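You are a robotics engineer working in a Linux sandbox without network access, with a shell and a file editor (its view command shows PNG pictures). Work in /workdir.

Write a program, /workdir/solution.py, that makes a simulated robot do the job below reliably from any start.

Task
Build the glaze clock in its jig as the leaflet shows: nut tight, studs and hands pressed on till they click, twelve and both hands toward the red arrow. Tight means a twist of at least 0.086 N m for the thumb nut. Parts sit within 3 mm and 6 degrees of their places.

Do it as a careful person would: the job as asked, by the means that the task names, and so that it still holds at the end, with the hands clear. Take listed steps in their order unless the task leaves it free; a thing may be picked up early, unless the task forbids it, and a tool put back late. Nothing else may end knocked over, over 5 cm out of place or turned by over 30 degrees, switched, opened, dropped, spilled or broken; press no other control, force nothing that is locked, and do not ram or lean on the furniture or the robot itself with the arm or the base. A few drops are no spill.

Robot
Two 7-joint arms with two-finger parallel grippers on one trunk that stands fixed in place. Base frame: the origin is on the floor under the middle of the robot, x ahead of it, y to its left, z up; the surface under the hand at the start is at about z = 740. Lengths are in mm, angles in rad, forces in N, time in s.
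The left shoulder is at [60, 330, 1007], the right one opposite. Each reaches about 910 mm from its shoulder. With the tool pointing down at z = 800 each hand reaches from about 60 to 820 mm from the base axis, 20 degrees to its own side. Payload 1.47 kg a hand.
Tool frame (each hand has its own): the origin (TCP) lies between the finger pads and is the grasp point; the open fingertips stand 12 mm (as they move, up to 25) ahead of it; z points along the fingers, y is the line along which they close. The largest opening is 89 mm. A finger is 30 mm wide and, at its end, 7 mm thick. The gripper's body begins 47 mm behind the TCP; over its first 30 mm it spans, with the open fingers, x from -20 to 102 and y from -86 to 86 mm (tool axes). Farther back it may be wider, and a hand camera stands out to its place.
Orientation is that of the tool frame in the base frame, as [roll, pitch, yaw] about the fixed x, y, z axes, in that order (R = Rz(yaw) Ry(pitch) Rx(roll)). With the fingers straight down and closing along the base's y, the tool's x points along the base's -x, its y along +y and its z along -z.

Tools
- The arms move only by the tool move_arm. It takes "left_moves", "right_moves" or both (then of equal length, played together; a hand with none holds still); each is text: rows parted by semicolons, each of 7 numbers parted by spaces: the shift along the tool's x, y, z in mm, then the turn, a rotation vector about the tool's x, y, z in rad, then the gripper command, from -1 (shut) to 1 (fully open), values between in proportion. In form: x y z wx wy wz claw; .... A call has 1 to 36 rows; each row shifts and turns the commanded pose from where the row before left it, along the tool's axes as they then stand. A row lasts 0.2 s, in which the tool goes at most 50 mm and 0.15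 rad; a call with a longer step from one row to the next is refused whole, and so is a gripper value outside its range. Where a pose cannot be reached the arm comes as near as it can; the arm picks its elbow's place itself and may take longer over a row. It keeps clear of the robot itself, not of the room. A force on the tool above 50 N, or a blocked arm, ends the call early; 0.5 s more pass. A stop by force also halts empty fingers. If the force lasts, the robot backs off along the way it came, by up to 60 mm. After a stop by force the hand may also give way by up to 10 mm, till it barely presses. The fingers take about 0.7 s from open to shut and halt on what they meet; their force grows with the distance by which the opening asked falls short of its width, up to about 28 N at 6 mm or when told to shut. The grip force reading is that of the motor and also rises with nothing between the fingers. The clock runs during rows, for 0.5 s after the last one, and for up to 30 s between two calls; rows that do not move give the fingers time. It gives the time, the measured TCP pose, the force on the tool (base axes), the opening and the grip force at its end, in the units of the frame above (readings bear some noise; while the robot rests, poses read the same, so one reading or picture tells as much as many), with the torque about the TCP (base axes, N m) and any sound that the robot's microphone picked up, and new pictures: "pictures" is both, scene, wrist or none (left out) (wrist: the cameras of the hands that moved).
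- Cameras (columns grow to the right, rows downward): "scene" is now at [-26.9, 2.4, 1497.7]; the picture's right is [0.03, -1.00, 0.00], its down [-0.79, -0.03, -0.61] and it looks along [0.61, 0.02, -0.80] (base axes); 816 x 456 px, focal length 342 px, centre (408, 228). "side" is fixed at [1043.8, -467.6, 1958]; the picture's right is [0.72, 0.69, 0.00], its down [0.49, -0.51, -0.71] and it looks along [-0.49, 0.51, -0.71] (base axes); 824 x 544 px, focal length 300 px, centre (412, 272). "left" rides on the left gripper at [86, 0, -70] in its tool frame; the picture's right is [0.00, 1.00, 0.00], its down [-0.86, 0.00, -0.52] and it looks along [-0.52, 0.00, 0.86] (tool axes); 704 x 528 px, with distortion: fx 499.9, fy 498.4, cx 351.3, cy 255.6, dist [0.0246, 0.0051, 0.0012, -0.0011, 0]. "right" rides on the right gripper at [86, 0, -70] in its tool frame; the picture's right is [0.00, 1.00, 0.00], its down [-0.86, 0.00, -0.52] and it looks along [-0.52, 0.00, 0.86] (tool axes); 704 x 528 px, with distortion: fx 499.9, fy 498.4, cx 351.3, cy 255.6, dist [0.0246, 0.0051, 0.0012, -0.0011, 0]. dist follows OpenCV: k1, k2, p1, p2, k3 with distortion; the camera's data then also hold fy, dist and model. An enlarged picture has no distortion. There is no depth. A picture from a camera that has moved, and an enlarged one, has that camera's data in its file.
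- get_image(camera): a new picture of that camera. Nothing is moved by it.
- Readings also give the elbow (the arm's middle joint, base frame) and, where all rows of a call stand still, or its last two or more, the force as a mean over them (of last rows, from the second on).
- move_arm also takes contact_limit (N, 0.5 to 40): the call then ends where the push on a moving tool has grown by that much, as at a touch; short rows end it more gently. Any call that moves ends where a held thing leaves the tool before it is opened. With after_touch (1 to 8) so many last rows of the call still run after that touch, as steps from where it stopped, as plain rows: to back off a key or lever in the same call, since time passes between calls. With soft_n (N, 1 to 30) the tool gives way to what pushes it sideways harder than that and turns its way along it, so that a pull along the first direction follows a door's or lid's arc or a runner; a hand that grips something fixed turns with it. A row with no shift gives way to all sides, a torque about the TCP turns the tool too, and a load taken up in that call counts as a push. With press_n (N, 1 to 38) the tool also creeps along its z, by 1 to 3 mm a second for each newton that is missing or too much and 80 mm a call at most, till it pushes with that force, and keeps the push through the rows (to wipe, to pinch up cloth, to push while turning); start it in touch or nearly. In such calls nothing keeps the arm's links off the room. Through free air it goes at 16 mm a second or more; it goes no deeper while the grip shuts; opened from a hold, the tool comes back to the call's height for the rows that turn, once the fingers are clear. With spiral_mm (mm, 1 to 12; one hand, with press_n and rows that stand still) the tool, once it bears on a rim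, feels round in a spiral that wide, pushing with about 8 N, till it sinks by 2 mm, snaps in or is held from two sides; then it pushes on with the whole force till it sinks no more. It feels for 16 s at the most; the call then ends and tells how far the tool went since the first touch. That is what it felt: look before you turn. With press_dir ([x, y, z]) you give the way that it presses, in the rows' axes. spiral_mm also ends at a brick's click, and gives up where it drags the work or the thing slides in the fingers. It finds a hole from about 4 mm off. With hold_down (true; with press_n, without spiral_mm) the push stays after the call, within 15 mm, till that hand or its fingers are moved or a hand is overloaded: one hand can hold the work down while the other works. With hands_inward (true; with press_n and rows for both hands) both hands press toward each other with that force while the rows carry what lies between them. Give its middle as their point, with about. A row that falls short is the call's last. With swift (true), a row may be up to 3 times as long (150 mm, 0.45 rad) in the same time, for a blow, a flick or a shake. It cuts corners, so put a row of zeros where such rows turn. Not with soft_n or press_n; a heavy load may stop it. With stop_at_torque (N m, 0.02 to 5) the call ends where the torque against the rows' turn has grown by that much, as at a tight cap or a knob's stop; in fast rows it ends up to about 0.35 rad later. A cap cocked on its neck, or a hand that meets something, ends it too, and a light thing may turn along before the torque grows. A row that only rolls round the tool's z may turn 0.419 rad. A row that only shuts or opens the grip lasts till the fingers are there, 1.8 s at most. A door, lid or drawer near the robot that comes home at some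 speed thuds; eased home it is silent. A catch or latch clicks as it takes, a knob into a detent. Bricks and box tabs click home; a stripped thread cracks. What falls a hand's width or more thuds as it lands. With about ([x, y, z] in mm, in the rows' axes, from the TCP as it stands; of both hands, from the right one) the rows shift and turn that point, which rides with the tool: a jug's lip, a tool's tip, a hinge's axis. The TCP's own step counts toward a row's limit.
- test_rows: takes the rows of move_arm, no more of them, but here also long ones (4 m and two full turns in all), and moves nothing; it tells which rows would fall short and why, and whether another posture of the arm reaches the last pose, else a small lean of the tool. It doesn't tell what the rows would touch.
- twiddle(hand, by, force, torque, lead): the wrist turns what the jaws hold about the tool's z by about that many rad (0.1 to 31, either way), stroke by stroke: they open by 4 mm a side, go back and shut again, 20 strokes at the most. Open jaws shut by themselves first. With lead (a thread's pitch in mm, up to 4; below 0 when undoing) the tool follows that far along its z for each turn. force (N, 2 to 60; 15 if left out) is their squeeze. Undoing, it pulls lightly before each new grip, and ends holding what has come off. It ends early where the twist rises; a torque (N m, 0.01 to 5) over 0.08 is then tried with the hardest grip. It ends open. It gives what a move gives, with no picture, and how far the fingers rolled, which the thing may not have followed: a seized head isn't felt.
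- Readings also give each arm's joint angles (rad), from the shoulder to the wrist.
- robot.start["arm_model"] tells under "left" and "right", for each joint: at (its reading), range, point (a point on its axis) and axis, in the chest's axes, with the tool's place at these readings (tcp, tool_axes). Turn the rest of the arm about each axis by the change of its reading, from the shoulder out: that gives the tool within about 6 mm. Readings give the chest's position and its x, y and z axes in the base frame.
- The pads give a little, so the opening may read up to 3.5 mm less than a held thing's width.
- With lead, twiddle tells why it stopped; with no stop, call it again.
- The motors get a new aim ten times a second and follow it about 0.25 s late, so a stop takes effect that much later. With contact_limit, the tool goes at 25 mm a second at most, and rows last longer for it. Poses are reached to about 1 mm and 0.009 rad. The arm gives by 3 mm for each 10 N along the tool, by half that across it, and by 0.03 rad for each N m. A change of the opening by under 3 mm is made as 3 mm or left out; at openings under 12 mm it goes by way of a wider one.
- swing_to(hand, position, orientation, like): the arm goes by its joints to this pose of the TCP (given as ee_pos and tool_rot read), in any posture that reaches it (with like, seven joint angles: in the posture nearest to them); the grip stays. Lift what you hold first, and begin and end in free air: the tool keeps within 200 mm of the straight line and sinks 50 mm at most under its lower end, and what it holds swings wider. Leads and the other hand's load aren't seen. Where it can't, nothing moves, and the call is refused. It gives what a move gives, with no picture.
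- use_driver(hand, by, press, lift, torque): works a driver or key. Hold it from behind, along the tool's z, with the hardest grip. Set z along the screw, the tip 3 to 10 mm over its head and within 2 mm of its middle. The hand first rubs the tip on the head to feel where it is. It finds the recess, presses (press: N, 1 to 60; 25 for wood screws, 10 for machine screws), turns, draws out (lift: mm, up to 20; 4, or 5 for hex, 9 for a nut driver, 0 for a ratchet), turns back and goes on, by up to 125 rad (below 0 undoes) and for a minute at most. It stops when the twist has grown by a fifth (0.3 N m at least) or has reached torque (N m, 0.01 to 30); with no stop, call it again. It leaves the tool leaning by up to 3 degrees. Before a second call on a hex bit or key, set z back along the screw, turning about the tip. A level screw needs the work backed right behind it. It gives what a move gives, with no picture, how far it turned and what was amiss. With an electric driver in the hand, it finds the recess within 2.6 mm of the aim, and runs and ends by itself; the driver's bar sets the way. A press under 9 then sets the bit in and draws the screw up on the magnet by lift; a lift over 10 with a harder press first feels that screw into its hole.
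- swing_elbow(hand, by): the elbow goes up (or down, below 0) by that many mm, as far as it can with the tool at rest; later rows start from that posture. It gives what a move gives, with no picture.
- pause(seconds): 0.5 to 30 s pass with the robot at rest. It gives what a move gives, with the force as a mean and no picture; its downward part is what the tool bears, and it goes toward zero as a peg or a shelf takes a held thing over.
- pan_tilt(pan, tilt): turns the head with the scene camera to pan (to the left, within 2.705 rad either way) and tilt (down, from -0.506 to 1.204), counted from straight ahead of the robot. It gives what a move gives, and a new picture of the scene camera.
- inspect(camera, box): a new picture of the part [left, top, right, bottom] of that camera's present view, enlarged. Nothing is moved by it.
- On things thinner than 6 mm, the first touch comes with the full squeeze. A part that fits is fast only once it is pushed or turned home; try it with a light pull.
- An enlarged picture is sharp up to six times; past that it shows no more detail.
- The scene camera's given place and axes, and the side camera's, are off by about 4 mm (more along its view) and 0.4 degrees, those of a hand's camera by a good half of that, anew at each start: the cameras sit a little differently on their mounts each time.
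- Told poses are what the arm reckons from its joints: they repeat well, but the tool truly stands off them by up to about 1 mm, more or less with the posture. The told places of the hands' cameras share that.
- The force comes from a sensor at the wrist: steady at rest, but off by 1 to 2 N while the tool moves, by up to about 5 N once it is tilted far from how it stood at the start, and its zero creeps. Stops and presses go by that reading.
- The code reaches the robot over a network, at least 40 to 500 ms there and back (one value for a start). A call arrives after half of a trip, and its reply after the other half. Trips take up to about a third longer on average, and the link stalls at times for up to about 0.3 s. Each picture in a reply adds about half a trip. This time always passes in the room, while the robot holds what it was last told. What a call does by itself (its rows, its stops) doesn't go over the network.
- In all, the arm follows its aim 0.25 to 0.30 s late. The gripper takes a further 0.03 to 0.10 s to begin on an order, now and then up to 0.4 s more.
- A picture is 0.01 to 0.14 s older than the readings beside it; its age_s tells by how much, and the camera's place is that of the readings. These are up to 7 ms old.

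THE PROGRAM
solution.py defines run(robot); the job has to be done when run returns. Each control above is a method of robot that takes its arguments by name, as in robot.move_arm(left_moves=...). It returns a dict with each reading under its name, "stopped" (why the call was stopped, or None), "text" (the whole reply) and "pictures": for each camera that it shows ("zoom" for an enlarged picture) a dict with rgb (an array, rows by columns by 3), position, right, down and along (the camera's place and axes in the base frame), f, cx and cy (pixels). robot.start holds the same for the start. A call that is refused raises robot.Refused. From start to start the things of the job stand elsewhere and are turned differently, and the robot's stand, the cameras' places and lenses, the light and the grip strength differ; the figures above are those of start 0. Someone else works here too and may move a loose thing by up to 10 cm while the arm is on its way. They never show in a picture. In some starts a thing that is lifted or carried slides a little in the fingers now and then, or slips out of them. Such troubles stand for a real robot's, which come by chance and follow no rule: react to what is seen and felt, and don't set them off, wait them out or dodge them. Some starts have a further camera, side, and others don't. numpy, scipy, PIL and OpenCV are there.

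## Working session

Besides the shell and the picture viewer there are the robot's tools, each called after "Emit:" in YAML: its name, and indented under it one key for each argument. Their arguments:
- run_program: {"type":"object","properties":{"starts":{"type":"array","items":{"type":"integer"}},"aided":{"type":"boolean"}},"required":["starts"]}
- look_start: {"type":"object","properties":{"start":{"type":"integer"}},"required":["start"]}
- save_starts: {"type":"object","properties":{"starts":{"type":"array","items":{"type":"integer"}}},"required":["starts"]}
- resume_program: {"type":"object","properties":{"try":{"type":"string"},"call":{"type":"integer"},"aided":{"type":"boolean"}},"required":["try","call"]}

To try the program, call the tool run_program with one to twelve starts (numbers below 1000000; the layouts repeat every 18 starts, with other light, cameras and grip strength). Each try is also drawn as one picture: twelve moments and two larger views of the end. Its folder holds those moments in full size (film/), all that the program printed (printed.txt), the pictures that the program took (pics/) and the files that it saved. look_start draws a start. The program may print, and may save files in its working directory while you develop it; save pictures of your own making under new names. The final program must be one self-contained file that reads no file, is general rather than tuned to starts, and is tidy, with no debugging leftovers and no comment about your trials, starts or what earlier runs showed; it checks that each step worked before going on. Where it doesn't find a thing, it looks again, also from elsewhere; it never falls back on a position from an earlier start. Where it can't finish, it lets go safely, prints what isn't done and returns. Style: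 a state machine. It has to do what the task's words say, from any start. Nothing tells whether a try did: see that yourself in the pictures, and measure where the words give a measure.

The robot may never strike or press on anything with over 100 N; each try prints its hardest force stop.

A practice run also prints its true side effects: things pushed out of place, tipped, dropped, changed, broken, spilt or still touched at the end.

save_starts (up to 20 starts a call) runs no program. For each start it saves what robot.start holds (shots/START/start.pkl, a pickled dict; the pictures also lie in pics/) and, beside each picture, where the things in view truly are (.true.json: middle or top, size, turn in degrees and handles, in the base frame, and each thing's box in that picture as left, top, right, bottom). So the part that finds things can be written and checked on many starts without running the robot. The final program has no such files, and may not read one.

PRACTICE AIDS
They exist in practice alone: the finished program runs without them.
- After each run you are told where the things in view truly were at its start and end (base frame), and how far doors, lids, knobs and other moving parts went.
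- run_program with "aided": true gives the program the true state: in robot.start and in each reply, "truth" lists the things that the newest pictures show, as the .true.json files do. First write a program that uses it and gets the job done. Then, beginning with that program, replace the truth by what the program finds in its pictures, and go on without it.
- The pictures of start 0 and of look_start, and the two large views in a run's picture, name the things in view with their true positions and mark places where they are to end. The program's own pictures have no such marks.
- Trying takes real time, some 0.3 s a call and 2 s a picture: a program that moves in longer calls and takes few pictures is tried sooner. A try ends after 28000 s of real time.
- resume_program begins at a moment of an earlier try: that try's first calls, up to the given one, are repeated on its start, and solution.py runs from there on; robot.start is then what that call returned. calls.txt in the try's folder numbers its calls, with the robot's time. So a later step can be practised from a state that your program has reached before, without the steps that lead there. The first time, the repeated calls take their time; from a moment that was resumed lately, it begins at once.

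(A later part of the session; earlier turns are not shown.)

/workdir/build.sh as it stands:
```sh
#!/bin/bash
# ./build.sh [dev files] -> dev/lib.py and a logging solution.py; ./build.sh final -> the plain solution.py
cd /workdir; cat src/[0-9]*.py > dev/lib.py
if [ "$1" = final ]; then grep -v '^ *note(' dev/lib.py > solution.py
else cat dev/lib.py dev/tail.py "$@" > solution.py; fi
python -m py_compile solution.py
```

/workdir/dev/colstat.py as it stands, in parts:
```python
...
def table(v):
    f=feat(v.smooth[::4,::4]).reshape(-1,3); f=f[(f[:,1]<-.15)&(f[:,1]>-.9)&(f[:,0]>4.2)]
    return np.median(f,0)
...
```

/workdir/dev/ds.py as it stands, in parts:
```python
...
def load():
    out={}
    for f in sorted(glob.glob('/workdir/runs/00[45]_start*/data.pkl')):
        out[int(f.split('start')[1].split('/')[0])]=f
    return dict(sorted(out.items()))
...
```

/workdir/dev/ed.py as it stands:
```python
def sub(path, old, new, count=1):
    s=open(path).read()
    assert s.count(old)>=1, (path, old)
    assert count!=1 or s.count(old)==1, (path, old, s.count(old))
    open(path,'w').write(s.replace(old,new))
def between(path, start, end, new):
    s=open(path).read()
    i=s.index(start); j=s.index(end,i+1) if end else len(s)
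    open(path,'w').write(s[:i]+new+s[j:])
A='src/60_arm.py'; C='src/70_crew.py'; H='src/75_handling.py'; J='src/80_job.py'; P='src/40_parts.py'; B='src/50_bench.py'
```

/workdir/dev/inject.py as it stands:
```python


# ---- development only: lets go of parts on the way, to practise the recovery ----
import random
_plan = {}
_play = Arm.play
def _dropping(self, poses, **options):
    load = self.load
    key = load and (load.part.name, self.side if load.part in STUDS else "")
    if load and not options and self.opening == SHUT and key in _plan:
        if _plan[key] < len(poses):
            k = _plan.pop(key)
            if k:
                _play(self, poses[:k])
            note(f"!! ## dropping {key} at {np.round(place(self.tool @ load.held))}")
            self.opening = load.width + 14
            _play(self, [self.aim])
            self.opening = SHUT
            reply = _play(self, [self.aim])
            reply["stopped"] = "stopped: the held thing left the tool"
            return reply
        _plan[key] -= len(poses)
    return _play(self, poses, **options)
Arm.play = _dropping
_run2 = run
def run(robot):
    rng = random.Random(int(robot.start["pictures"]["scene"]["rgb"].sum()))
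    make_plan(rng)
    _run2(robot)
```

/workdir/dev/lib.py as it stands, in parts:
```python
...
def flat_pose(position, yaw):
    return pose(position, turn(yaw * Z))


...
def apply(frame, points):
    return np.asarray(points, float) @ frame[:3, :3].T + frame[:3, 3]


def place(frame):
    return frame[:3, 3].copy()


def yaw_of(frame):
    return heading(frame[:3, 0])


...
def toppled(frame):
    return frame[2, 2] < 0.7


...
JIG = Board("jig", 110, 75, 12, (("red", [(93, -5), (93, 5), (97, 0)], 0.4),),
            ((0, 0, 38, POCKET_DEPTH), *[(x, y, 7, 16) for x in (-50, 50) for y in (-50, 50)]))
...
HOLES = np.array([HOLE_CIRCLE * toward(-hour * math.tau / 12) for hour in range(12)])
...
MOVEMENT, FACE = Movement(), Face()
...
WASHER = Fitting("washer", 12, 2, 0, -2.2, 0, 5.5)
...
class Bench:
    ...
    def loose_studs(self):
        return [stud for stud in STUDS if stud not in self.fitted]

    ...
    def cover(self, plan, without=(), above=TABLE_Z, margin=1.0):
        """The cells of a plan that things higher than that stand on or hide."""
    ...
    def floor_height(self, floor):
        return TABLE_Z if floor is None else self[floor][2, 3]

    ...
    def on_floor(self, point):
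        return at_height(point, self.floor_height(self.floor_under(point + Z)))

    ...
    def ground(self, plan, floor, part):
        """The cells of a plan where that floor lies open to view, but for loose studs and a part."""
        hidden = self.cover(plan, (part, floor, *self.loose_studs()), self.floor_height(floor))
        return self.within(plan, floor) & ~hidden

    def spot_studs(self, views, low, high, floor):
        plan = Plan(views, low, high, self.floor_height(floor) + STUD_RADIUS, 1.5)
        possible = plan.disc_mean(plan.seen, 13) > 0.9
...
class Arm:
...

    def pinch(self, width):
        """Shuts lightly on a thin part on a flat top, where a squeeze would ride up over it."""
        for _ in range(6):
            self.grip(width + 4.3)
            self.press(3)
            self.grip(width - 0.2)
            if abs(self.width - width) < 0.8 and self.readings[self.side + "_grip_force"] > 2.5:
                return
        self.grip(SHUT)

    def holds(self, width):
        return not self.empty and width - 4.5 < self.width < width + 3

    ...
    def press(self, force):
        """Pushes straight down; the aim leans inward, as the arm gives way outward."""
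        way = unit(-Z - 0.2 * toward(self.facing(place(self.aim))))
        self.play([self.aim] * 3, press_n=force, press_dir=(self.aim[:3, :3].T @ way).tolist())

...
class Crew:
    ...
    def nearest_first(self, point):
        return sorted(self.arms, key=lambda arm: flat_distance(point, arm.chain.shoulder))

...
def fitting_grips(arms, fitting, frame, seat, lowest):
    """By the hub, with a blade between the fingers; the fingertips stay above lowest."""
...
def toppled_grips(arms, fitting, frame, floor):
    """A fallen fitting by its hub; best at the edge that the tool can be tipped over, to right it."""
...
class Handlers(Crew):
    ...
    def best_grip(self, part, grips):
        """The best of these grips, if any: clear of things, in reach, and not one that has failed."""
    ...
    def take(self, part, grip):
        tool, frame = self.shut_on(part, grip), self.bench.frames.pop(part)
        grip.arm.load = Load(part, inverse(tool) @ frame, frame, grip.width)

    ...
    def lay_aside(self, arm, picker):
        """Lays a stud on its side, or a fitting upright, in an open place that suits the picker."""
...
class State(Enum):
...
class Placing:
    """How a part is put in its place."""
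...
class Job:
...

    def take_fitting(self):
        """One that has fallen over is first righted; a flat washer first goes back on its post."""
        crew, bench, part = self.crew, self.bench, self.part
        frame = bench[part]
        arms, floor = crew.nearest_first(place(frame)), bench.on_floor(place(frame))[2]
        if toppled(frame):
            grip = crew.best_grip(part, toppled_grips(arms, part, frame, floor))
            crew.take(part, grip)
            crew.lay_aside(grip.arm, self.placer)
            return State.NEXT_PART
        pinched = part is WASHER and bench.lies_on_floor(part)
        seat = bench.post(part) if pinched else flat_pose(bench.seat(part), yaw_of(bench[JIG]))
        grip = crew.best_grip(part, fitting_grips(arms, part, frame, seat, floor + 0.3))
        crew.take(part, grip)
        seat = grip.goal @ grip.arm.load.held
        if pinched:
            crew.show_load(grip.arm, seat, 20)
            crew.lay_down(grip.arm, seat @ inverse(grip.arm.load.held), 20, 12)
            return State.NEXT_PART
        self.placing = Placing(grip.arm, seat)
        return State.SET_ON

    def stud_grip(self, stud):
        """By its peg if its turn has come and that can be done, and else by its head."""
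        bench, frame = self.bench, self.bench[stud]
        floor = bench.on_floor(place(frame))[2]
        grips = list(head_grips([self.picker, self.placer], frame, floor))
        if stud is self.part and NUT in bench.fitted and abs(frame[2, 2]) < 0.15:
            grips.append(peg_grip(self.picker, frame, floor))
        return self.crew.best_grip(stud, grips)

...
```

```bash
cd /workdir && python - <<'E'
import sys; sys.path.insert(0,'dev')
from ed import *
between(J,'    def take_fitting(self):','    def stud_grip(self','''    def take_fitting(self):
        """One that has fallen over is first righted, somewhere on the table."""
        crew, bench, part = self.crew, self.bench, self.part
        frame = bench[part]
        arms, floor = crew.nearest_first(place(frame)), bench.on_floor(place(frame))[2]
        if toppled(frame):
            grip = crew.best_grip(part, toppled_grips(arms, part, frame, floor))
            crew.take(part, grip)
            crew.lay_aside(grip.arm, self.placer)
            return State.NEXT_PART
        seat = flat_pose(bench.seat(part), yaw_of(bench[JIG]))
        grip = crew.best_grip(part, fitting_grips(arms, part, frame, seat, floor + 0.3))
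        crew.take(part, grip)
        self.placing = Placing(grip.arm, grip.goal @ grip.arm.load.held)
        return State.SET_ON

''')
between(A,'    def pinch(self, width):','    def holds(self','''    def pinch(self, width):
        """Shuts lightly on a thin part on a flat top, where a squeeze would ride up over it."""
        self.grip(width + 4.3)
        for _ in range(8):
            self.press(3)
            self.grip(width - 0.2)
            if abs(self.width - width) < 0.8 and self.readings[self.side + "_grip_force"] > 2.5:
                return
            self.grip(width + 4.3)

''')
sub(B,'''        hidden = self.cover(plan, (part, floor, *self.loose_studs()), self.floor_height(floor))
''','''        hidden = self.cover(plan, (part, floor, *self.loose_studs()), self.floor_height(floor))
        if floor is FACE and part is WASHER:          # which the rings on the dial look much like
            for hole in apply(self[FACE], HOLES):
                hidden |= np.linalg.norm((plan.points - hole)[..., :2], axis=-1) < 7
''')
E
grep -n "def match" -A22 src/25_colours.py
cat > dev/inj_c.py <<'E'
def make_plan(rng):
    _plan.update({("washer", ""): rng.randint(1, 14), ("nut", ""): rng.randint(1, 14)})
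LEAFLET_ORDER = LEAFLET_ORDER[:4]
E
sed -i 's/if load and not options and self.opening == SHUT and key in _plan/if load and not options and self.opening == SHUT and key in _plan/' dev/inject.py; ./build.sh dev/inject.py dev/inj_c.py
```

```text
139:    def match(self, template, yaws, blur, allowed=True):
140-        """The level pose and the score (1 at best) with which a template suits the plan best.
141-
142-        A template lists (layer, points, weight): the mean of the layer over those points counts
143-        with that weight.
144-        """
145-        pad = int(max(np.hypot(*np.transpose(points)[:2]).max()
146-                      for _, points, _ in template) / self.cell) + 2
147-        layers = [np.pad(cv2.GaussianBlur(np.float32(self.layer(name)), (0, 0), blur / self.cell),
148-                         pad) for name, _, _ in template]
149-        rows, columns = self.seen.shape
150-        full = sum(max(weight, 0) for _, _, weight in template)
151-        best = None, -9.0
152-        for yaw in yaws:
153-            score = np.zeros((rows, columns), np.float32)
154-            for layer, (_, points, weight) in zip(layers, template):
155-                cells = np.asarray(points, float)[:, :2] @ turn(yaw * Z)[:2, :2].T / self.cell
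156-                total = np.zeros_like(score)
157-                for row, column in np.rint(cells).astype(int) + pad:
158-                    total += layer[row:row + rows, column:column + columns]
159-                score += weight / full / len(points) * total
160-            score = np.where(allowed, score, -9)
161-            at = np.unravel_index(score.argmax(), score.shape)
```

Emit:
run_program:
  starts: [22,24,25,26,27,28,29,30]

```text
start 22: the program ran to its end; ended at 544 s after 294 calls; force stops 0; side effects: none; picture: runs/034_start22/film.png
truly, at the start (base frame, mm): clock movement middle [503.0, 33.0, 765.0], turned 4.0 degrees; clock face middle [591.0, 429.0, 750.0], turned -152.0 degrees; brass washer middle [561.0, -94.0, 759.0], turned -90.0 degrees; thumb nut middle [561.0, -140.0, 762.0], turned -90.0 degrees; hour stud middle [445.0, -109.0, 748.0], turned -112.0 degrees; hour stud middle [672.0, -340.0, 748.0], turned 45.0 degrees; hour stud middle [606.0, -278.0, 748.0], turned 110.0 degrees; hour stud middle [794.0, 45.0, 748.0], turned -123.0 degrees; hour stud middle [494.0, -59.0, 748.0], turned -63.0 degrees; hour stud middle [664.0, -87.0, 750.0], turned 163.0 degrees; hour stud middle [625.0, -3.0, 748.0], turned 58.0 degrees; hour stud middle [768.0, -54.0, 748.0], turned -152.0 degrees; hour stud middle [602.0, 227.0, 748.0], turned 162.0 degrees; hour stud middle [785.0, -172.0, 748.0], turned -155.0 degrees; hour stud middle [818.0, -217.0, 748.0], turned 91.0 degrees; hour stud middle [708.0, -2.0, 748.0], turned 11.0 degrees
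truly, at the end (base frame, mm): clock movement middle [674.0, 99.0, 777.0], turned -90.0 degrees; clock face middle [664.0, 100.0, 778.0], turned -90.0 degrees; brass washer middle [665.0, 99.0, 775.0], turned 2.0 degrees; thumb nut middle [622.0, 0.0, 750.0], turned -27.0 degrees; hour stud middle [445.0, -109.0, 748.0], turned -112.0 degrees; hour stud middle [672.0, -340.0, 748.0], turned 45.0 degrees; hour stud middle [606.0, -278.0, 748.0], turned 110.0 degrees; hour stud middle [494.0, -59.0, 748.0], turned -63.0 degrees; hour stud middle [664.0, -87.0, 750.0], turned 163.0 degrees; hour stud middle [503.0, 7.0, 748.0], turned 57.0 degrees; hour stud middle [768.0, -54.0, 748.0], turned -152.0 degrees; hour stud middle [785.0, -172.0, 748.0], turned -155.0 degrees; hour stud middle [818.0, -217.0, 748.0], turned 91.0 degrees; hour stud middle [499.0, 81.0, 748.0], turned 50.0 degrees; hour hand middle [574.0, -187.0, 762.0], turned -90.0 degrees; minute hand middle [582.0, -233.0, 764.0], turned -90.0 degrees
Not fitted: nut; no hand can get at the nut.

start 24: the program ran to its end; ended at 426 s after 185 calls; force stops 0; side effects: none; picture: runs/034_start24/film.png
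truly, at the start (base frame, mm): clock movement middle [301.0, 191.0, 765.0], turned 142.0 degrees; clock face middle [453.0, 262.0, 750.0], turned -178.0 degrees; brass washer middle [389.0, -135.0, 759.0], turned -88.0 degrees; thumb nut middle [390.0, -181.0, 762.0], turned -88.0 degrees; hour stud middle [282.0, 53.0, 748.0], turned 162.0 degrees; hour stud middle [246.0, -99.0, 748.0], turned 82.0 degrees; hour stud middle [344.0, -199.0, 748.0], turned -45.0 degrees; hour stud middle [624.0, 43.0, 748.0], turned -53.0 degrees; hour stud middle [358.0, -125.0, 748.0], turned 46.0 degrees; hour stud middle [305.0, -25.0, 748.0], turned 41.0 degrees; hour stud middle [560.0, -396.0, 748.0], turned 14.0 degrees; hour stud middle [533.0, -333.0, 748.0], turned -90.0 degrees; hour stud middle [328.0, 67.0, 749.0], turned 163.0 degrees; hour stud middle [441.0, -371.0, 748.0], turned -167.0 degrees; hour stud middle [572.0, -43.0, 748.0], turned -67.0 degrees; hour stud middle [403.0, -82.0, 748.0], turned -31.0 degrees
truly, at the end (base frame, mm): clock movement middle [474.0, 50.0, 777.0], turned -89.0 degrees; clock face middle [465.0, 49.0, 778.0], turned -90.0 degrees; brass washer middle [465.0, 49.0, 775.0], turned -1.0 degrees; thumb nut middle [465.0, 49.0, 780.0], turned -129.0 degrees; hour stud middle [282.0, 53.0, 748.0], turned 162.0 degrees; hour stud middle [246.0, -99.0, 748.0], turned 82.0 degrees; hour stud middle [345.0, -199.0, 748.0], turned -48.0 degrees; hour stud middle [358.0, -125.0, 748.0], turned 46.0 degrees; hour stud middle [305.0, -25.0, 748.0], turned 41.0 degrees; hour stud middle [560.0, -396.0, 748.0], turned 14.0 degrees; hour stud middle [533.0, -333.0, 748.0], turned -90.0 degrees; hour stud middle [328.0, 67.0, 749.0],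 turned 163.0 degrees; hour stud middle [441.0, -371.0, 748.0], turned -167.0 degrees; hour stud middle [401.0, -86.0, 748.0], turned -30.0 degrees; hour hand middle [405.0, -226.0, 762.0], turned -88.0 degrees; minute hand middle [414.0, -272.0, 764.0], turned -88.0 degrees
The clock is built.

start 25: the program ran to its end; ended at 530 s after 397 calls; force stops 0; side effects: none; picture: runs/034_start25/film.png
truly, at the start (base frame, mm): clock movement middle [419.0, 205.0, 765.0], turned -30.0 degrees; clock face middle [569.0, 314.0, 750.0], turned -2.0 degrees; brass washer middle [398.0, -156.0, 759.0], turned -90.0 degrees; thumb nut middle [398.0, -202.0, 762.0], turned -90.0 degrees; hour stud middle [366.0, 9.0, 748.0], turned 10.0 degrees; hour stud middle [592.0, -35.0, 750.0], turned 97.0 degrees; hour stud middle [353.0, -320.0, 748.0], turned 20.0 degrees; hour stud middle [462.0, -55.0, 748.0], turned -137.0 degrees; hour stud middle [383.0, 119.0, 748.0], turned 171.0 degrees; hour stud middle [348.0, -93.0, 748.0], turned -71.0 degrees; hour stud middle [646.0, -364.0, 748.0], turned -36.0 degrees; hour stud middle [649.0, -59.0, 748.0], turned -6.0 degrees; hour stud middle [311.0, 143.0, 748.0], turned 97.0 degrees; hour stud middle [349.0, -216.0, 748.0], turned 41.0 degrees; hour stud middle [421.0, -35.0, 749.0], turned -115.0 degrees; hour stud middle [410.0, -120.0, 748.0], turned 140.0 degrees
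truly, at the end (base frame, mm): clock movement middle [523.0, 49.0, 777.0], turned -90.0 degrees; clock face middle [515.0, 49.0, 778.0], turned -90.0 degrees; brass washer middle [479.0, -8.0, 786.0], turned 102.0 degrees; thumb nut middle [398.0, -202.0, 762.0], turned -90.0 degrees; hour stud middle [366.0, 9.0, 748.0], turned 10.0 degrees; hour stud middle [457.0, 193.0, 748.0], turned -127.0 degrees; hour stud middle [353.0, -320.0, 748.0], turned 20.0 degrees; hour stud middle [462.0, -86.0, 748.0], turned -137.0 degrees; hour stud middle [383.0, 119.0, 748.0], turned 171.0 degrees; hour stud middle [348.0, -93.0, 748.0], turned -71.0 degrees; hour stud middle [646.0, -364.0, 748.0], turned -36.0 degrees; hour stud middle [649.0, -59.0, 748.0], turned -6.0 degrees; hour stud middle [311.0, 143.0, 748.0], turned 97.0 degrees; hour stud middle [349.0, -216.0, 748.0], turned 41.0 degrees; hour stud middle [392.0, 193.0, 748.0], turned -142.0 degrees; hour stud middle [410.0, -120.0, 748.0], turned 140.0 degrees
Not fitted: washer, nut; the washer does not show from near.

start 26: the program ran to its end; ended at 599 s after 318 calls; force stops 0; side effects: none; picture: runs/034_start26/film.png
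truly, at the start (base frame, mm): clock movement middle [498.0, 242.0, 765.0], turned -23.0 degrees; clock face middle [668.0, 399.0, 750.0], turned -155.0 degrees; brass washer middle [541.0, -61.0, 759.0], turned -88.0 degrees; thumb nut middle [543.0, -107.0, 762.0], turned -88.0 degrees; hour stud middle [585.0, -21.0, 748.0], turned 146.0 degrees; hour stud middle [496.0, -46.0, 748.0], turned -2.0 degrees; hour stud middle [447.0, -122.0, 748.0], turned 89.0 degrees; hour stud middle [521.0, -352.0, 748.0], turned 133.0 degrees; hour stud middle [508.0, 38.0, 748.0], turned 8.0 degrees; hour stud middle [796.0, 107.0, 748.0], turned 146.0 degrees; hour stud middle [783.0, -127.0, 748.0], turned -107.0 degrees; hour stud middle [717.0, -327.0, 748.0], turned -35.0 degrees; hour stud middle [624.0, -140.0, 750.0], turned 157.0 degrees; hour stud middle [811.0, -276.0, 748.0], turned 143.0 degrees; hour stud middle [777.0, -250.0, 748.0], turned -45.0 degrees; hour stud middle [617.0, -62.0, 748.0], turned 111.0 degrees
truly, at the end (base frame, mm): clock movement middle [697.0, 90.0, 784.0], turned -162.0 degrees; clock face middle [695.0, 98.0, 785.0], turned -132.0 degrees; brass washer middle [632.0, 86.0, 782.0], turned -143.0 degrees; thumb nut middle [543.0, -107.0, 762.0], turned -88.0 degrees; hour stud middle [585.0, -21.0, 748.0], turned 146.0 degrees; hour stud middle [496.0, -46.0, 748.0], turned -2.0 degrees; hour stud middle [447.0, -122.0, 748.0], turned 89.0 degrees; hour stud middle [521.0, -352.0, 748.0], turned 133.0 degrees; hour stud middle [508.0, 38.0, 748.0], turned 8.0 degrees; hour stud middle [498.0, 116.0, 748.0], turned 156.0 degrees; hour stud middle [783.0, -127.0, 748.0], turned -107.0 degrees; hour stud middle [717.0, -327.0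, 748.0], turned -35.0 degrees; hour stud middle [624.0, -140.0, 750.0], turned 157.0 degrees; hour stud middle [811.0, -276.0, 748.0], turned 143.0 degrees; hour stud middle [777.0, -250.0, 748.0], turned -45.0 degrees; hour stud middle [617.0, -62.0, 748.0], turned 111.0 degrees
Not fitted: washer, nut; the washer does not show from near.

start 27: the program ran to its end; ended at 592 s after 254 calls; force stops 0; side effects: none; picture: runs/034_start27/film.png
truly, at the start (base frame, mm): clock movement middle [410.0, 145.0, 765.0], turned 11.0 degrees; clock face middle [512.0, 356.0, 750.0], turned 131.0 degrees; brass washer middle [469.0, -135.0, 759.0], turned -93.0 degrees; thumb nut middle [467.0, -181.0, 762.0], turned -93.0 degrees; hour stud middle [394.0, -3.0, 748.0], turned 177.0 degrees; hour stud middle [696.0, 155.0, 748.0], turned 110.0 degrees; hour stud middle [384.0, -232.0, 748.0], turned 78.0 degrees; hour stud middle [375.0, -134.0, 748.0], turned -49.0 degrees; hour stud middle [591.0, -45.0, 748.0], turned 168.0 degrees; hour stud middle [484.0, -328.0, 748.0], turned -16.0 degrees; hour stud middle [393.0, -54.0, 748.0], turned -60.0 degrees; hour stud middle [397.0, -359.0, 748.0], turned -101.0 degrees; hour stud middle [597.0, -383.0, 748.0], turned 26.0 degrees; hour stud middle [713.0, -197.0, 748.0], turned -56.0 degrees; hour stud middle [665.0, -48.0, 748.0], turned -123.0 degrees; hour stud middle [466.0, -39.0, 748.0], turned 15.0 degrees
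truly, at the end (base frame, mm): clock movement middle [574.0, 49.0, 777.0], turned -90.0 degrees; clock face middle [565.0, 49.0, 778.0], turned -92.0 degrees; brass washer middle [560.0, 6.0, 775.0], turned -79.0 degrees; thumb nut middle [565.0, 49.0, 778.0], turned 172.0 degrees; hour stud middle [394.0, -3.0, 748.0], turned 177.0 degrees; hour stud middle [696.0, 155.0, 748.0], turned 110.0 degrees; hour stud middle [384.0, -232.0, 748.0], turned 78.0 degrees; hour stud middle [375.0, -134.0, 748.0], turned -49.0 degrees; hour stud middle [397.0, 73.0, 748.0], turned -151.0 degrees; hour stud middle [484.0, -328.0, 748.0], turned -16.0 degrees; hour stud middle [393.0, -54.0, 748.0], turned -60.0 degrees; hour stud middle [397.0, -359.0, 748.0], turned -101.0 degrees; hour stud middle [597.0, -383.0, 748.0], turned 26.0 degrees; hour stud middle [713.0, -197.0, 748.0], turned -56.0 degrees; hour stud middle [665.0, -48.0, 748.0], turned -123.0 degrees; hour stud middle [466.0, -39.0, 748.0], turned 15.0 degrees
The clock is built.

start 28: the program ran to its end; ended at 522 s after 208 calls; force stops 0; side effects: none; picture: runs/034_start28/film.png
truly, at the start (base frame, mm): clock movement middle [397.0, 52.0, 765.0], turned 63.0 degrees; clock face middle [538.0, 371.0, 750.0], turned 33.0 degrees; brass washer middle [420.0, -118.0, 759.0], turned -87.0 degrees; thumb nut middle [422.0, -164.0, 762.0], turned -87.0 degrees; hour stud middle [651.0, 137.0, 750.0], turned -119.0 degrees; hour stud middle [687.0, 35.0, 748.0], turned -20.0 degrees; hour stud middle [719.0, -153.0, 748.0], turned 86.0 degrees; hour stud middle [696.0, -28.0, 748.0], turned -36.0 degrees; hour stud middle [430.0, 165.0, 748.0], turned 148.0 degrees; hour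 stud middle [700.0, 22.0, 748.0], turned 153.0 degrees; hour stud middle [705.0, -119.0, 748.0], turned 16.0 degrees; hour stud middle [533.0, -76.0, 748.0], turned -4.0 degrees; hour stud middle [512.0, 152.0, 748.0], turned -31.0 degrees; hour stud middle [507.0, -345.0, 748.0], turned -61.0 degrees; hour stud middle [571.0, -340.0, 748.0], turned -155.0 degrees; hour stud middle [476.0, -315.0, 748.0], turned -95.0 degrees
truly, at the end (base frame, mm): clock movement middle [574.0, 50.0, 777.0], turned -88.0 degrees; clock face middle [565.0, 50.0, 778.0], turned -91.0 degrees; brass washer middle [564.0, 50.0, 775.0], turned -122.0 degrees; thumb nut middle [565.0, 50.0, 780.0], turned -100.0 degrees; hour stud middle [408.0, 228.0, 750.0], turned 111.0 degrees; hour stud middle [403.0, 40.0, 748.0], turned 60.0 degrees; hour stud middle [719.0, -153.0, 748.0], turned 86.0 degrees; hour stud middle [696.0, -28.0, 748.0], turned -36.0 degrees; hour stud middle [430.0, 165.0, 748.0], turned 148.0 degrees; hour stud middle [395.0, -27.0, 748.0], turned 81.0 degrees; hour stud middle [705.0, -119.0, 748.0], turned 16.0 degrees; hour stud middle [533.0, -76.0, 748.0], turned -4.0 degrees; hour stud middle [395.0, 116.0, 748.0], turned 28.0 degrees; hour stud middle [507.0, -345.0, 748.0], turned -61.0 degrees; hour stud middle [571.0, -340.0, 748.0], turned -155.0 degrees; hour stud middle [476.0, -315.0, 748.0], turned -95.0 degrees
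The clock is built.

start 29: the program ran to its end; ended at 495 s after 200 calls; force stops 0; side effects: none; picture: runs/034_start29/film.png
truly, at the start (base frame, mm): clock movement middle [339.0, 83.0, 765.0], turned 180.0 degrees; clock face middle [467.0, 293.0, 750.0], turned 97.0 degrees; brass washer middle [425.0, -126.0, 759.0], turned -90.0 degrees; thumb nut middle [425.0, -172.0, 762.0], turned -90.0 degrees; hour stud middle [493.0, -34.0, 750.0], turned -116.0 degrees; hour stud middle [532.0, -396.0, 748.0], turned -94.0 degrees; hour stud middle [373.0, -72.0, 748.0], turned 19.0 degrees; hour stud middle [323.0, -175.0, 748.0], turned -64.0 degrees; hour stud middle [384.0, -31.0, 748.0], turned -26.0 degrees; hour stud middle [563.0, -71.0, 748.0], turned -31.0 degrees; hour stud middle [634.0, -363.0, 748.0], turned -28.0 degrees; hour stud middle [435.0, -36.0, 750.0], turned 68.0 degrees; hour stud middle [480.0, -376.0, 748.0], turned 166.0 degrees; hour stud middle [393.0, 89.0, 748.0], turned 171.0 degrees; hour stud middle [497.0, -332.0, 748.0], turned 150.0 degrees; hour stud middle [399.0, -310.0, 748.0], turned -167.0 degrees
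truly, at the end (base frame, mm): clock movement middle [524.0, 50.0, 777.0], turned -89.0 degrees; clock face middle [515.0, 50.0, 778.0], turned -90.0 degrees; brass washer middle [515.0, 50.0, 775.0], turned -140.0 degrees; thumb nut middle [515.0, 50.0, 780.0], turned -157.0 degrees; hour stud middle [347.0, 30.0, 748.0], turned -170.0 degrees; hour stud middle [532.0, -396.0, 748.0], turned -94.0 degrees; hour stud middle [373.0, -72.0, 748.0], turned 19.0 degrees; hour stud middle [323.0, -175.0, 748.0], turned -64.0 degrees; hour stud middle [384.0, -31.0, 748.0], turned -26.0 degrees; hour stud middle [353.0, 152.0, 748.0], turned -107.0 degrees; hour stud middle [634.0, -363.0, 748.0], turned -28.0 degrees; hour stud middle [360.0, -129.0, 750.0], turned 135.0 degrees; hour stud middle [480.0, -376.0, 748.0], turned 166.0 degrees; hour stud middle [346.0, 101.0, 748.0], turned -128.0 degrees; hour stud middle [497.0, -332.0, 748.0], turned 150.0 degrees; hour stud middle [399.0, -310.0, 748.0], turned -167.0 degrees
The clock is built.

start 30: the program ran to its end; ended at 641 s after 423 calls; force stops 0; side effects: none; picture: runs/034_start30/film.png
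truly, at the start (base frame, mm): clock movement middle [508.0, 25.0, 765.0], turned -153.0 degrees; clock face middle [629.0, 391.0, 750.0], turned 20.0 degrees; brass washer middle [526.0, -156.0, 759.0], turned -84.0 degrees; thumb nut middle [531.0, -202.0, 762.0], turned -84.0 degrees; hour stud middle [684.0, -67.0, 748.0], turned -10.0 degrees; hour stud middle [447.0, -207.0, 748.0], turned -62.0 degrees; hour stud middle [562.0, -53.0, 748.0], turned 13.0 degrees; hour stud middle [594.0, -98.0, 748.0], turned -19.0 degrees; hour stud middle [695.0, 148.0, 748.0], turned -19.0 degrees; hour stud middle [689.0, -381.0, 748.0], turned -17.0 degrees; hour stud middle [560.0, -109.0, 750.0], turned -76.0 degrees; hour stud middle [806.0, -213.0, 748.0], turned 35.0 degrees; hour stud middle [578.0, 226.0, 748.0], turned 5.0 degrees; hour stud middle [651.0, -71.0, 748.0], turned 4.0 degrees; hour stud middle [783.0, 58.0, 748.0], turned 13.0 degrees; hour stud middle [794.0, -35.0, 748.0], turned -98.0 degrees
truly, at the end (base frame, mm): clock movement middle [674.0, 50.0, 777.0], turned -90.0 degrees; clock face middle [665.0, 50.0, 778.0], turned -90.0 degrees; brass washer middle [589.0, -64.0, 752.0], turned -39.0 degrees; thumb nut middle [531.0, -202.0, 762.0], turned -84.0 degrees; hour stud middle [499.0, -65.0, 748.0], turned -162.0 degrees; hour stud middle [447.0, -207.0, 748.0], turned -62.0 degrees; hour stud middle [562.0, -53.0, 748.0], turned 13.0 degrees; hour stud middle [614.0, -180.0, 748.0], turned -38.0 degrees; hour stud middle [503.0, 150.0, 748.0], turned 22.0 degrees; hour stud middle [689.0, -381.0, 748.0], turned -17.0 degrees; hour stud middle [560.0, -109.0, 750.0], turned -76.0 degrees; hour stud middle [806.0, -213.0, 748.0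], turned 35.0 degrees; hour stud middle [578.0, 226.0, 748.0], turned 5.0 degrees; hour stud middle [498.0, 1.0, 748.0], turned -156.0 degrees; hour stud middle [500.0, 79.0, 748.0], turned 172.0 degrees; hour stud middle [794.0, -35.0, 748.0], turned -98.0 degrees
Not fitted: washer, nut; the washer does not show from near.
```

```bash
cd /workdir; python dev/sum.py 034 16 | cut -c1-150 | grep -v "RECOVER.*left the tool"
```

```text
034_start22 t=543.6 shifts=2 rubs=0 faceyaw=[-0.003]..[-0.003] hands=[]
  L183 t195.2 SET_ON washer: ## dropping ('washer', '') at [589. -41. 815.]
  L186 t197.9 SET_ON washer: the left arm was stopped: the held thing left the tool
  L236 t266.0 TAKE_FITTING washer: the fingers missed the washer
  L278 t317.2 TAKE_FITTING washer: the fingers missed the washer
  L313 t364.8 TAKE_FITTING washer: ow 1 (left hand): the held thing left the tool; the commanded pose is now the measured one
  L362 t420.9 SET_ON nut: ## dropping ('nut', '') at [628.  13. 806.]
  L365 t423.8 SET_ON nut: the left arm was stopped: the held thing left the tool
  L380 t439.6 TAKE_FITTING nut: no hand can get at the nut
  L394 t452.5 TAKE_FITTING nut: no hand can get at the nut
  L408 t463.7 TAKE_FITTING nut: no hand can get at the nut
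  L422 t474.6 TAKE_FITTING nut: no hand can get at the nut
  L436 t485.6 TAKE_FITTING nut: no hand can get at the nut
  L450 t497.5 TAKE_FITTING nut: no hand can get at the nut
  L466 t512.8 TAKE_FITTING nut: no hand can get at the nut
  L478 t522.5 TAKE_FITTING nut: no hand can get at the nut
  L494 t538.0 TAKE_FITTING nut: no hand can get at the nut
034_start24 t=426.4 shifts=0 rubs=15 faceyaw=[-0.004]..[0.002] hands=['[0.002, 0.029, 0.029]']
  L133 t111.5 SET_ON washer: ## dropping ('washer', '') at [429. -34. 815.]
  L136 t114.6 SET_ON washer: the right arm was stopped: the held thing left the tool
  L198 t164.0 SET_ON nut: ## dropping ('nut', '') at [ 390. -181.  796.]
  L201 t166.7 SET_ON nut: the right arm was stopped: the held thing left the tool
  L227 t188.3 SET_ON nut: the nut does not show as it was taken
  L283 t212.5 SET_ON nut: the nut does not go into its place
034_start25 t=530.4 shifts=3 rubs=1 faceyaw=[]..[] hands=[]
  L210 t192.1 SET_ON washer: ## dropping ('washer', '') at [476. -21. 815.]
  L213 t194.3 SET_ON washer: the right arm was stopped: the held thing left the tool
  L220 t196.3 SEARCH washer
  L239 t226.5 LOCATE washer: the washer does not show from near
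  L246 t228.4 SEARCH washer
  L311 t302.5 TAKE_FITTING washer: the fingers missed the washer
  L318 t304.9 SEARCH washer
  L350 t342.1 LOCATE washer: the washer does not show from near
  L357 t344.8 SEARCH washer
  L382 t370.9 LOCATE washer: the washer does not show from near
  L389 t372.8 SEARCH washer
  L419 t407.0 LOCATE washer: the washer does not show from near
  L432 t411.8 TAKE_FITTING washer: the washer is no longer where it was
  L439 t414.8 SEARCH washer
  L469 t447.5 LOCATE washer: the washer does not show from near
  L476 t449.3 SEARCH washer
034_start26 t=598.4 shifts=1 rubs=0 faceyaw=[]..[] hands=[]
  L155 t170.0 SET_ON washer: ## dropping ('washer', '') at [622.  40. 815.]
  L158 t172.9 SET_ON washer: the left arm was stopped: the held thing left the tool
  L192 t213.0 TAKE_FITTING washer: ow 1 (left hand): the held thing left the tool; the commanded pose is now the measured one
  L198 t223.8 TAKE_FITTING washer: ow 1 (left hand): the held thing left the tool; the commanded pose is now the measured one
  L203 t230.8 TAKE_FITTING washer: the fingers missed the washer
  L228 t257.7 TAKE_FITTING washer: ow 1 (left hand): the held thing left the tool; the commanded pose is now the measured one
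  L248 t291.1 TAKE_FITTING washer: the fingers missed the washer
  L276 t322.5 TAKE_FITTING washer: ow 1 (left hand): the held thing left the tool; the commanded pose is now the measured one
  L285 t338.4 TAKE_FITTING washer: ow 1 (left hand): the held thing left the tool; the commanded pose is now the measured one
  L293 t350.9 TAKE_FITTING washer: the fingers missed the washer
  L317 t374.1 TAKE_FITTING washer: ow 1 (left hand): the held thing left the tool; the commanded pose is now the measured one
  L332 t400.3 TAKE_FITTING washer: ow 1 (left hand): the held thing left the tool; the commanded pose is now the measured one
  L340 t412.6 TAKE_FITTING washer: the fingers missed the washer
  L360 t429.2 TAKE_FITTING washer: the fingers met something beside the washer
  L385 t455.1 TAKE_FITTING washer: ow 1 (left hand): the held thing left the tool; the commanded pose is now the measured one
  L391 t466.0 TAKE_FITTING washer: ow 1 (left hand): the held thing left the tool; the commanded pose is now the measured one
034_start27 t=591.8 shifts=1 rubs=1 faceyaw=[0.01]..[-0.04] hands=['[-0.04, -0.048, -0.048]']
  L156 t146.5 SET_ON washer: ## dropping ('washer', '') at [556.  32. 815.]
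  L159 t148.8 SET_ON washer: the right arm was stopped: the held thing left the tool
  L205 t200.9 TAKE_FITTING washer: the fingers missed the washer
  L225 t215.2 SET_ON washer: ow 2 (left hand): the held thing left the tool; the commanded pose is now the measured one
  L226 t215.2 SET_ON washer: the left arm was stopped in row 2 (left hand): the held thing left the tool; the commanded pose is now the 
  L266 t241.2 SET_ON nut: ## dropping ('nut', '') at [ 483. -145.  799.]
  L269 t243.5 SET_ON nut: the right arm was stopped: the held thing left the tool
  L285 t256.3 TAKE_FITTING nut: the nut is no longer where it was
  L307 t280.6 TAKE_FITTING nut: the nut is no longer where it was
  L317 t291.6 SEARCH nut
  L340 t307.2 TAKE_FITTING nut: the fingers missed the nut
  L360 t323.3 TAKE_FITTING nut: the fingers met something beside the nut
034_start28 t=522.1 shifts=4 rubs=1 faceyaw=[-0.001]..[-0.01] hands=['[-0.01, 0.048, 0.048]']
  L227 t262.0 SET_ON washer: ## dropping ('washer', '') at [468. -63. 815.]
  L230 t264.3 SET_ON washer: the right arm was stopped: the held thing left the tool
  L290 t310.8 SET_ON nut: ## dropping ('nut', '') at [ 455. -115.  800.]
  L293 t312.9 SET_ON nut: the right arm was stopped: the held thing left the tool
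034_start29 t=494.7 shifts=4 rubs=0 faceyaw=[-0.001]..[0.003] hands=['[0.003, 0.001, 0.001]']
  L159 t138.9 TAKE_STUD pink stud: the right arm fell short of its goal
  L240 t241.4 SET_ON washer: ## dropping ('washer', '') at [451. -73. 815.]
  L243 t243.9 SET_ON washer: the right arm was stopped: the held thing left the tool
  L301 t287.4 SET_ON nut: ## dropping ('nut', '') at [458. -86. 803.]
  L304 t289.9 SET_ON nut: the right arm was stopped: the held thing left the tool
034_start30 t=641.0 shifts=4 rubs=0 faceyaw=[]..[] hands=[]
  L235 t231.1 SET_ON washer: ## dropping ('washer', '') at [591. -62. 814.]
  L238 t233.3 SET_ON washer: the left arm was stopped: the held thing left the tool
  L248 t244.4 SEARCH washer
  L270 t272.1 LOCATE washer: the washer does not show from near
  L281 t286.2 SEARCH washer
  L319 t336.9 LOCATE washer: the washer does not show from near
  L326 t338.9 SEARCH washer
  L336 t345.9 LOCATE washer: the washer does not show from near
  L343 t347.9 SEARCH washer
  L383 t404.0 LOCATE washer: the washer does not show from near
  L390 t407.6 SEARCH washer
  L432 t486.2 LOCATE washer: the washer does not show from near
  L439 t488.2 SEARCH washer
  L475 t532.2 LOCATE washer: the washer does not show from near
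  L482 t534.2 SEARCH washer
  L520 t581.9 LOCATE washer: the washer does not show from near
```

```bash
cd /workdir && grep -n "" runs/034_start27/log.txt | sed -n '218,262p' | grep -v "saw " | cut -c1-150; echo; grep -n "" runs/034_start22/log.txt | sed -n '366,381p' | cut -c1-150; echo;  grep -n "" runs/034_start26/log.txt | sed -n '165,204p' | grep -v "saw " | cut -c1-150
```

```text
218:   207.4 l move1  p[565.7, 14.4, 829.3] w34.0 F[0.1, 0.2, -0.1] q[0.5, -0.3, 0.9] e57 
219:   208.2 l move1  p[566.0, 14.4, 819.2] w34.0 F[0.3, -0.3, 0.0] q[0.5, -0.3, 0.9] e57 
220:   210.3 l move7 {'contact_limit': 5.0} p[566.2, 14.5, 798.6] w34.0 F[0.1, 0.1, -0.1] q[0.4, -0.4, 0.9] e58 
221:   211.3 l move1  p[566.2, 14.5, 798.6] w28.0 F[0.1, 0.1, -0.1] q[0.4, -0.4, 0.9] e59 
222:   212.6 l move3 {'press_n': 3} p[566.3, 14.3, 798.4] w28.0 F[0.6, -0.1, 3.8] q[0.4, -0.4, 0.9] e57 
223:   214.3 l move1  p[566.1, 14.4, 798.5] w23.6 F[0.3, 0.5, 5.0] q[0.4, -0.4, 0.9] e58 
224:== SET_ON washer
225:   215.2 l move5  p[565.1, 14.7, 828.9] w24.0 F[0.1, 0.1, 0.0] q[0.5, -0.3, 0.9] e56 stopped in row 2 (left hand): the held thing left the tool; t
226:!! the left arm was stopped in row 2 (left hand): the held thing left the tool; the commanded pose is now the measured one
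227:== RECOVER washer
228:   216.2 l move2  p[564.7, 15.2, 868.8] w24.0 F[0.2, 0.0, -0.5] q[0.5, -0.3, 1.0] e51 
229:== SET_ON washer
230:   217.6 l move3  p[563.6, 49.5, 838.8] w24.0 F[0.3, -0.2, -0.1] q[0.5, -0.3, 0.9] e59 
231:n021_held_washer share 0.14/50 at [563.2  49.6 813.6]
232:      held change [-0.47  0.14 -0.07] [0.    0.007 0.   ]
233:      face shift [ 1.21  0.38 -0.47] share 0.93/189 yaw 0.010
234:      shaft [ 0.41 -0.04  0.  ] share 0.76/55
235:   218.9 l move1  p[565.5, 49.2, 830.1] w24.0 F[0.1, 0.1, -0.1] q[0.5, -0.3, 0.9] e59 
236:   222.0 l move11 {'contact_limit': 3} p[566.0, 49.4, 798.4] w24.0 F[0.2, -0.1, 0.5] q[0.5, -0.4, 0.8] e61 stopped in row 11 (left hand): the forc
237:      seat miss [ 0.23 -0.16 -0.23]
238:   223.1 l move1  p[566.0, 49.4, 798.3] w36.0 F[0.0, -0.2, -0.2] q[0.5, -0.4, 0.8] e61 
239:   223.9 l move1  p[565.7, 49.8, 842.7] w36.0 F[0.4, 0.0, -0.6] q[0.5, -0.3, 0.9] e57 
240:== CHECK_PART washer
241:   224.7 l move1  p[565.8, 49.5, 848.0] w50.0 F[0.3, 0.1, -0.1] q[0.5, -0.3, 0.9] e56 
242:      face shift [-0.17 -0.08 -0.18] share 0.90/206 yaw 0.009
243:      shaft [ 0.42 -0.06  0.  ] share 0.80/60
244:n022_check_washer share 0.13/60 at [565.6  49.4 772.5]
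245:      sits [-0.01 -0.03 -0.74] -0.000
246:== NEXT_PART washer
247:== LOCATE nut
248:   228.3 l move13  p[300.3, 531.4, 960.8] w50.0 F[0.4, -0.1, 0.0] q[-0.0, -0.0, 1.1] e8 
249:   229.1 l move1  p[301.2, 531.0, 960.8] w50.0 F[0.2, 0.1, 0.0] q[-0.0, -0.0, 1.1] e7 
250:   230.0 l move1  p[300.4, 529.8, 960.1] w50.0 F[0.2, 0.0, 0.1] q[-0.0, -0.0, 1.1] e6 
251:   232.6 r move10  p[431.9, -192.2, 837.6] w88.8 F[0.1, -0.4, -0.4] q[0.2, 0.1, 0.2] e11 
252:n023_located_nut at [ 468.2 -180.7  758. ]
255:== TAKE_FITTING nut
256:      grip for nut cost 0.0 -> 0.0 room 7.5 right slide 0.0 width 19.2 gap 10.0 lean 0.00 roll 0.00
257:   234.4 r move4  p[468.6, -180.7, 814.1] w56.8 F[-0.1, 0.2, -0.1] q[0.2, -0.1, 0.6] e10 
258:n024_take_nut share 0.93/67 at [ 468.3 -180.9  758. ]
259:      moved by [ 0.09 -0.17  0.  ]
260:   235.6 r move1  p[468.4, -181.1, 814.2] w28.8 F[-0.1, 0.1, -0.3] q[0.2, -0.1, 0.6] e10 
261:   236.5 r move1  p[467.7, -180.9, 804.3] w28.8 F[0.2, 0.2, -0.1] q[0.2, -0.1, 0.6] e12 
262:   238.5 r move7 {'contact_limit': 5.0} p[468.7, -181.0, 784.7] w28.8 F[0.1, 0.2, 0.0] q[0.2, -0.1, 0.6] e15 

366:== RECOVER nut
367:   425.7 l move1  p[627.8, 14.1, 871.2] w0.0 F[-0.1, 0.3, 0.0] q[0.7, -0.5, 1.2] e71 
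368:   430.1 l move14  p[298.5, 529.1, 962.6] w0.0 F[-0.1, 0.3, -0.2] q[0.2, 0.1, 1.1] e28 
369:   431.2 l move1  p[298.6, 529.0, 962.5] w0.0 F[-0.1, 0.1, -0.1] q[0.2, 0.1, 1.1] e29 
370:   432.3 l move1  p[300.6, 529.3, 960.1] w0.0 F[-0.2, 0.1, 0.0] q[0.2, 0.1, 1.1] e29 
371:== NEXT_PART nut
372:== LOCATE nut
373:   436.7 l move14  p[596.4, 34.5, 818.3] w88.8 F[0.3, -0.1, 0.3] q[0.5, -0.6, 0.4] e70 
374:   438.6 l move1  p[596.4, 34.4, 818.4] w88.8 F[-0.2, -0.2, 0.2] q[0.5, -0.6, 0.4] e70 
375:   439.6 l move1  p[594.7, 31.9, 819.6] w88.8 F[0.0, 0.1, 0.3] q[0.5, -0.6, 0.4] e70 
376:n029_located_nut at [620.   -3.4 749.6]
377:      saw purple stud [498.7   9.  745.7] axis [ 0.66 -0.    0.75] merit 0.79 score 1.05
378:== TAKE_FITTING nut
379:      grip for nut none
380:!! no hand can get at the nut
381:== RECOVER nut

170:== TAKE_FITTING washer
171:      grip for washer cost 0.0 -> 15.3 room -0.8 left slide 0.0 width 24.0 gap 10.0 lean 0.00 roll -0.35
172:   179.7 l move5  p[624.1, 43.7, 830.1] w62.1 F[0.1, -0.1, -0.1] q[0.6, -0.5, 1.1] e71 
173:n018_take_washer share 0.80/59 at [623.   43.8 774.6]
174:      moved by [-0.7  -0.18  0.  ]
175:   181.8 l move1  p[623.8, 44.2, 829.7] w33.9 F[-0.1, -0.2, -0.3] q[0.6, -0.5, 1.1] e71 
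176:   183.0 l move1  p[623.0, 44.0, 819.7] w33.9 F[-0.1, -0.2, -0.2] q[0.6, -0.5, 1.0] e71 
177:   185.3 l move7 {'contact_limit': 5.0} p[622.3, 43.8, 799.2] w33.9 F[-0.1, -0.3, 0.4] q[0.6, -0.5, 1.0] e73 
178:   186.7 l move1  p[621.7, 43.4, 799.8] w28.5 F[-1.6, -2.1, 0.7] q[0.6, -0.5, 1.0] e73 
179:   188.3 l move3 {'press_n': 3} p[621.8, 43.5, 799.5] w28.5 F[-2.3, -1.6, 4.3] q[0.6, -0.5, 1.0] e72 
180:   190.2 l move1  p[621.2, 43.6, 799.5] w27.5 F[-4.7, -1.1, 5.1] q[0.6, -0.5, 1.0] e72 
181:   192.8 l move1  p[620.8, 43.6, 799.6] w28.8 F[-0.1, -0.1, -0.2] q[0.6, -0.5, 1.0] e72 
182:   194.3 l move3 {'press_n': 3} p[620.7, 43.6, 799.4] w28.8 F[0.5, -1.0, 3.6] q[0.6, -0.5, 1.0] e73 
183:   195.8 l move1  p[620.5, 43.9, 799.4] w27.2 F[-0.8, 0.3, 4.1] q[0.6, -0.5, 1.0] e73 
184:   198.0 l move1  p[620.0, 44.5, 799.4] w28.8 F[0.0, -0.2, 0.0] q[0.6, -0.5, 1.0] e72 
185:   199.6 l move3 {'press_n': 3} p[620.9, 44.5, 799.2] w28.8 F[-1.8, 1.3, 4.8] q[0.6, -0.5, 1.0] e73 
186:   201.5 l move1  p[620.3, 43.9, 799.4] w27.2 F[-2.5, 1.6, 5.2] q[0.6, -0.5, 1.0] e72 
187:   203.6 l move1  p[620.1, 43.9, 799.4] w28.5 F[0.2, -0.1, 0.0] q[0.6, -0.5, 1.0] e72 
188:   205.2 l move3 {'press_n': 3} p[620.5, 44.0, 799.1] w28.8 F[-2.0, 1.4, 4.7] q[0.6, -0.5, 1.0] e72 
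189:   207.3 l move1  p[620.3, 43.9, 799.4] w27.2 F[-2.3, 1.0, 4.8] q[0.6, -0.5, 1.0] e72 
190:   209.5 l move1  p[620.1, 44.0, 799.4] w28.5 F[0.0, -0.2, -0.2] q[0.6, -0.5, 1.0] e72 
191:   211.1 l move3 {'press_n': 3} p[620.4, 44.0, 799.2] w28.8 F[-1.9, 1.2, 4.4] q[0.6, -0.5, 1.0] e72 
192:   213.0 l move1  p[620.1, 43.9, 799.5] w26.9 F[-0.4, -0.1, 0.8] q[0.6, -0.5, 1.0] e72 stopped in row 1 (left hand): the held thing left the tool;
193:   214.8 l move1  p[620.1, 44.0, 799.4] w28.0 F[0.1, -0.2, -0.2] q[0.6, -0.5, 1.0] e72 
194:   216.3 l move3 {'press_n': 3} p[620.4, 43.9, 799.2] w28.0 F[-2.1, 1.2, 4.6] q[0.6, -0.5, 1.0] e72 
195:   218.1 l move1  p[620.2, 43.5, 799.2] w26.9 F[-1.3, -0.2, 4.5] q[0.6, -0.5, 1.0] e71 
196:   220.3 l move1  p[620.1, 43.5, 799.2] w28.8 F[0.2, -0.3, 0.2] q[0.6, -0.5, 1.0] e71 
197:   222.0 l move3 {'press_n': 3} p[620.3, 43.5, 799.1] w28.8 F[-0.6, 0.7, 4.3] q[0.6, -0.5, 1.0] e72 
198:   223.8 l move1  p[620.3, 43.4, 799.3] w26.9 F[-0.1, -0.3, 0.6] q[0.6, -0.5, 1.0] e71 stopped in row 1 (left hand): the held thing left the tool;
199:   225.5 l move1  p[620.2, 43.5, 799.2] w28.8 F[0.1, -0.2, 0.1] q[0.6, -0.5, 1.0] e71 
200:   227.1 l move3 {'press_n': 3} p[620.4, 43.5, 799.0] w28.8 F[-2.1, 1.2, 4.7] q[0.5, -0.5, 1.0] e71 
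201:   228.6 l move1  p[620.6, 43.2, 799.3] w26.9 F[-0.7, 0.5, 4.0] q[0.5, -0.5, 1.0] e70 
202:   230.8 l move1  p[620.5, 43.2, 799.3] w28.5 F[0.0, -0.2, -0.1] q[0.5, -0.5, 1.0] e71 
203:!! the fingers missed the washer
204:== RECOVER washer
```

```bash
cd /workdir && cat dev/nv.py; ls runs/034_start25/*.jpg | sed -n '28,36p'; ls runs/034_start30/*.jpg | sed -n '30,40p'; ls runs/034_start22/*nut*.jpg | head -3; ls runs/034_start27/*washer*.jpg
```

```text
"""Loads the views saved by note()."""
import sys, glob, pickle; sys.path.insert(0, '/workdir/dev')
import lib; from lib import *
lib.note = lambda *a, **k: None
def nview(path):
    d = pickle.load(open(glob.glob(path if path.endswith('.pkl') else path + '*.pkl')[0], 'rb'))
    rgb = cv2.imdecode(d['png'], 1)
    v = View(dict(rgb=rgb, f=d['focal'][0], fy=d['focal'][1], cx=d['centre'][0], cy=d['centre'][1], dist=d['lens']), d['camera'], d['gain'])
    v.clear = cv2.imdecode(d['clear'], 0)
    return v, d['frame']
def crop(view, frame, outline, half=70, zoom=4, centre=None):
    c = view.project(place(frame) if centre is None else centre); x0, y0 = (c - half).astype(int)
    M = np.float32([[zoom, 0, -x0 * zoom + (zoom - 1) / 2], [0, zoom, -y0 * zoom + (zoom - 1) / 2]])
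    im = cv2.warpAffine(view.rgb, M, (2 * half * zoom, 2 * half * zoom), flags=cv2.INTER_CUBIC)
    if outline is not None:
        pts = outline(apply(inverse(frame), place(view.camera)))[0]
        px = view.project(apply(frame, pts))
        for p, ok in zip((px - (x0, y0)) * zoom, view.shows(px)):
            cv2.circle(im, (int(p[0]), int(p[1])), 1, (255, 0, 255) if ok else (0, 255, 255), -1)
    return im
def sheet(ims, cols, path='/tmp/m.png'):
    while len(ims) % cols: ims.append(np.zeros_like(ims[0]))
    cv2.imwrite(path, np.vstack([np.hstack(ims[i:i + cols]) for i in range(0, len(ims), cols)])[..., ::-1])
runs/034_start25/n028_search_washer.jpg
runs/034_start25/n029_search_washer.jpg
runs/034_start25/n030_search_washer.jpg
runs/034_start25/n031_search_washer.jpg
runs/034_start25/n032_search_washer.jpg
runs/034_start25/n033_search_washer.jpg
runs/034_start25/n034_search_washer.jpg
runs/034_start25/n035_search_washer.jpg
runs/034_start25/n036_search_washer.jpg
runs/034_start30/n030_search_washer.jpg
runs/034_start30/n031_not_seen_washer.jpg
runs/034_start30/n032_not_seen_washer.jpg
runs/034_start30/n033_search_washer.jpg
runs/034_start30/n034_search_washer.jpg
runs/034_start30/n035_search_washer.jpg
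runs/034_start30/n036_search_washer.jpg
runs/034_start30/n037_search_washer.jpg
runs/034_start30/n038_search_washer.jpg
runs/034_start30/n039_search_washer.jpg
runs/034_start30/n040_search_washer.jpg
runs/034_start22/n027_located_nut.jpg
runs/034_start22/n028_take_nut.jpg
runs/034_start22/n029_located_nut.jpg
runs/034_start27/n015_located_washer.jpg
runs/034_start27/n016_take_washer.jpg
runs/034_start27/n017_located_washer.jpg
runs/034_start27/n018_take_washer.jpg
runs/034_start27/n019_located_washer.jpg
runs/034_start27/n020_take_washer.jpg
runs/034_start27/n021_held_washer.jpg
runs/034_start27/n022_check_washer.jpg
```

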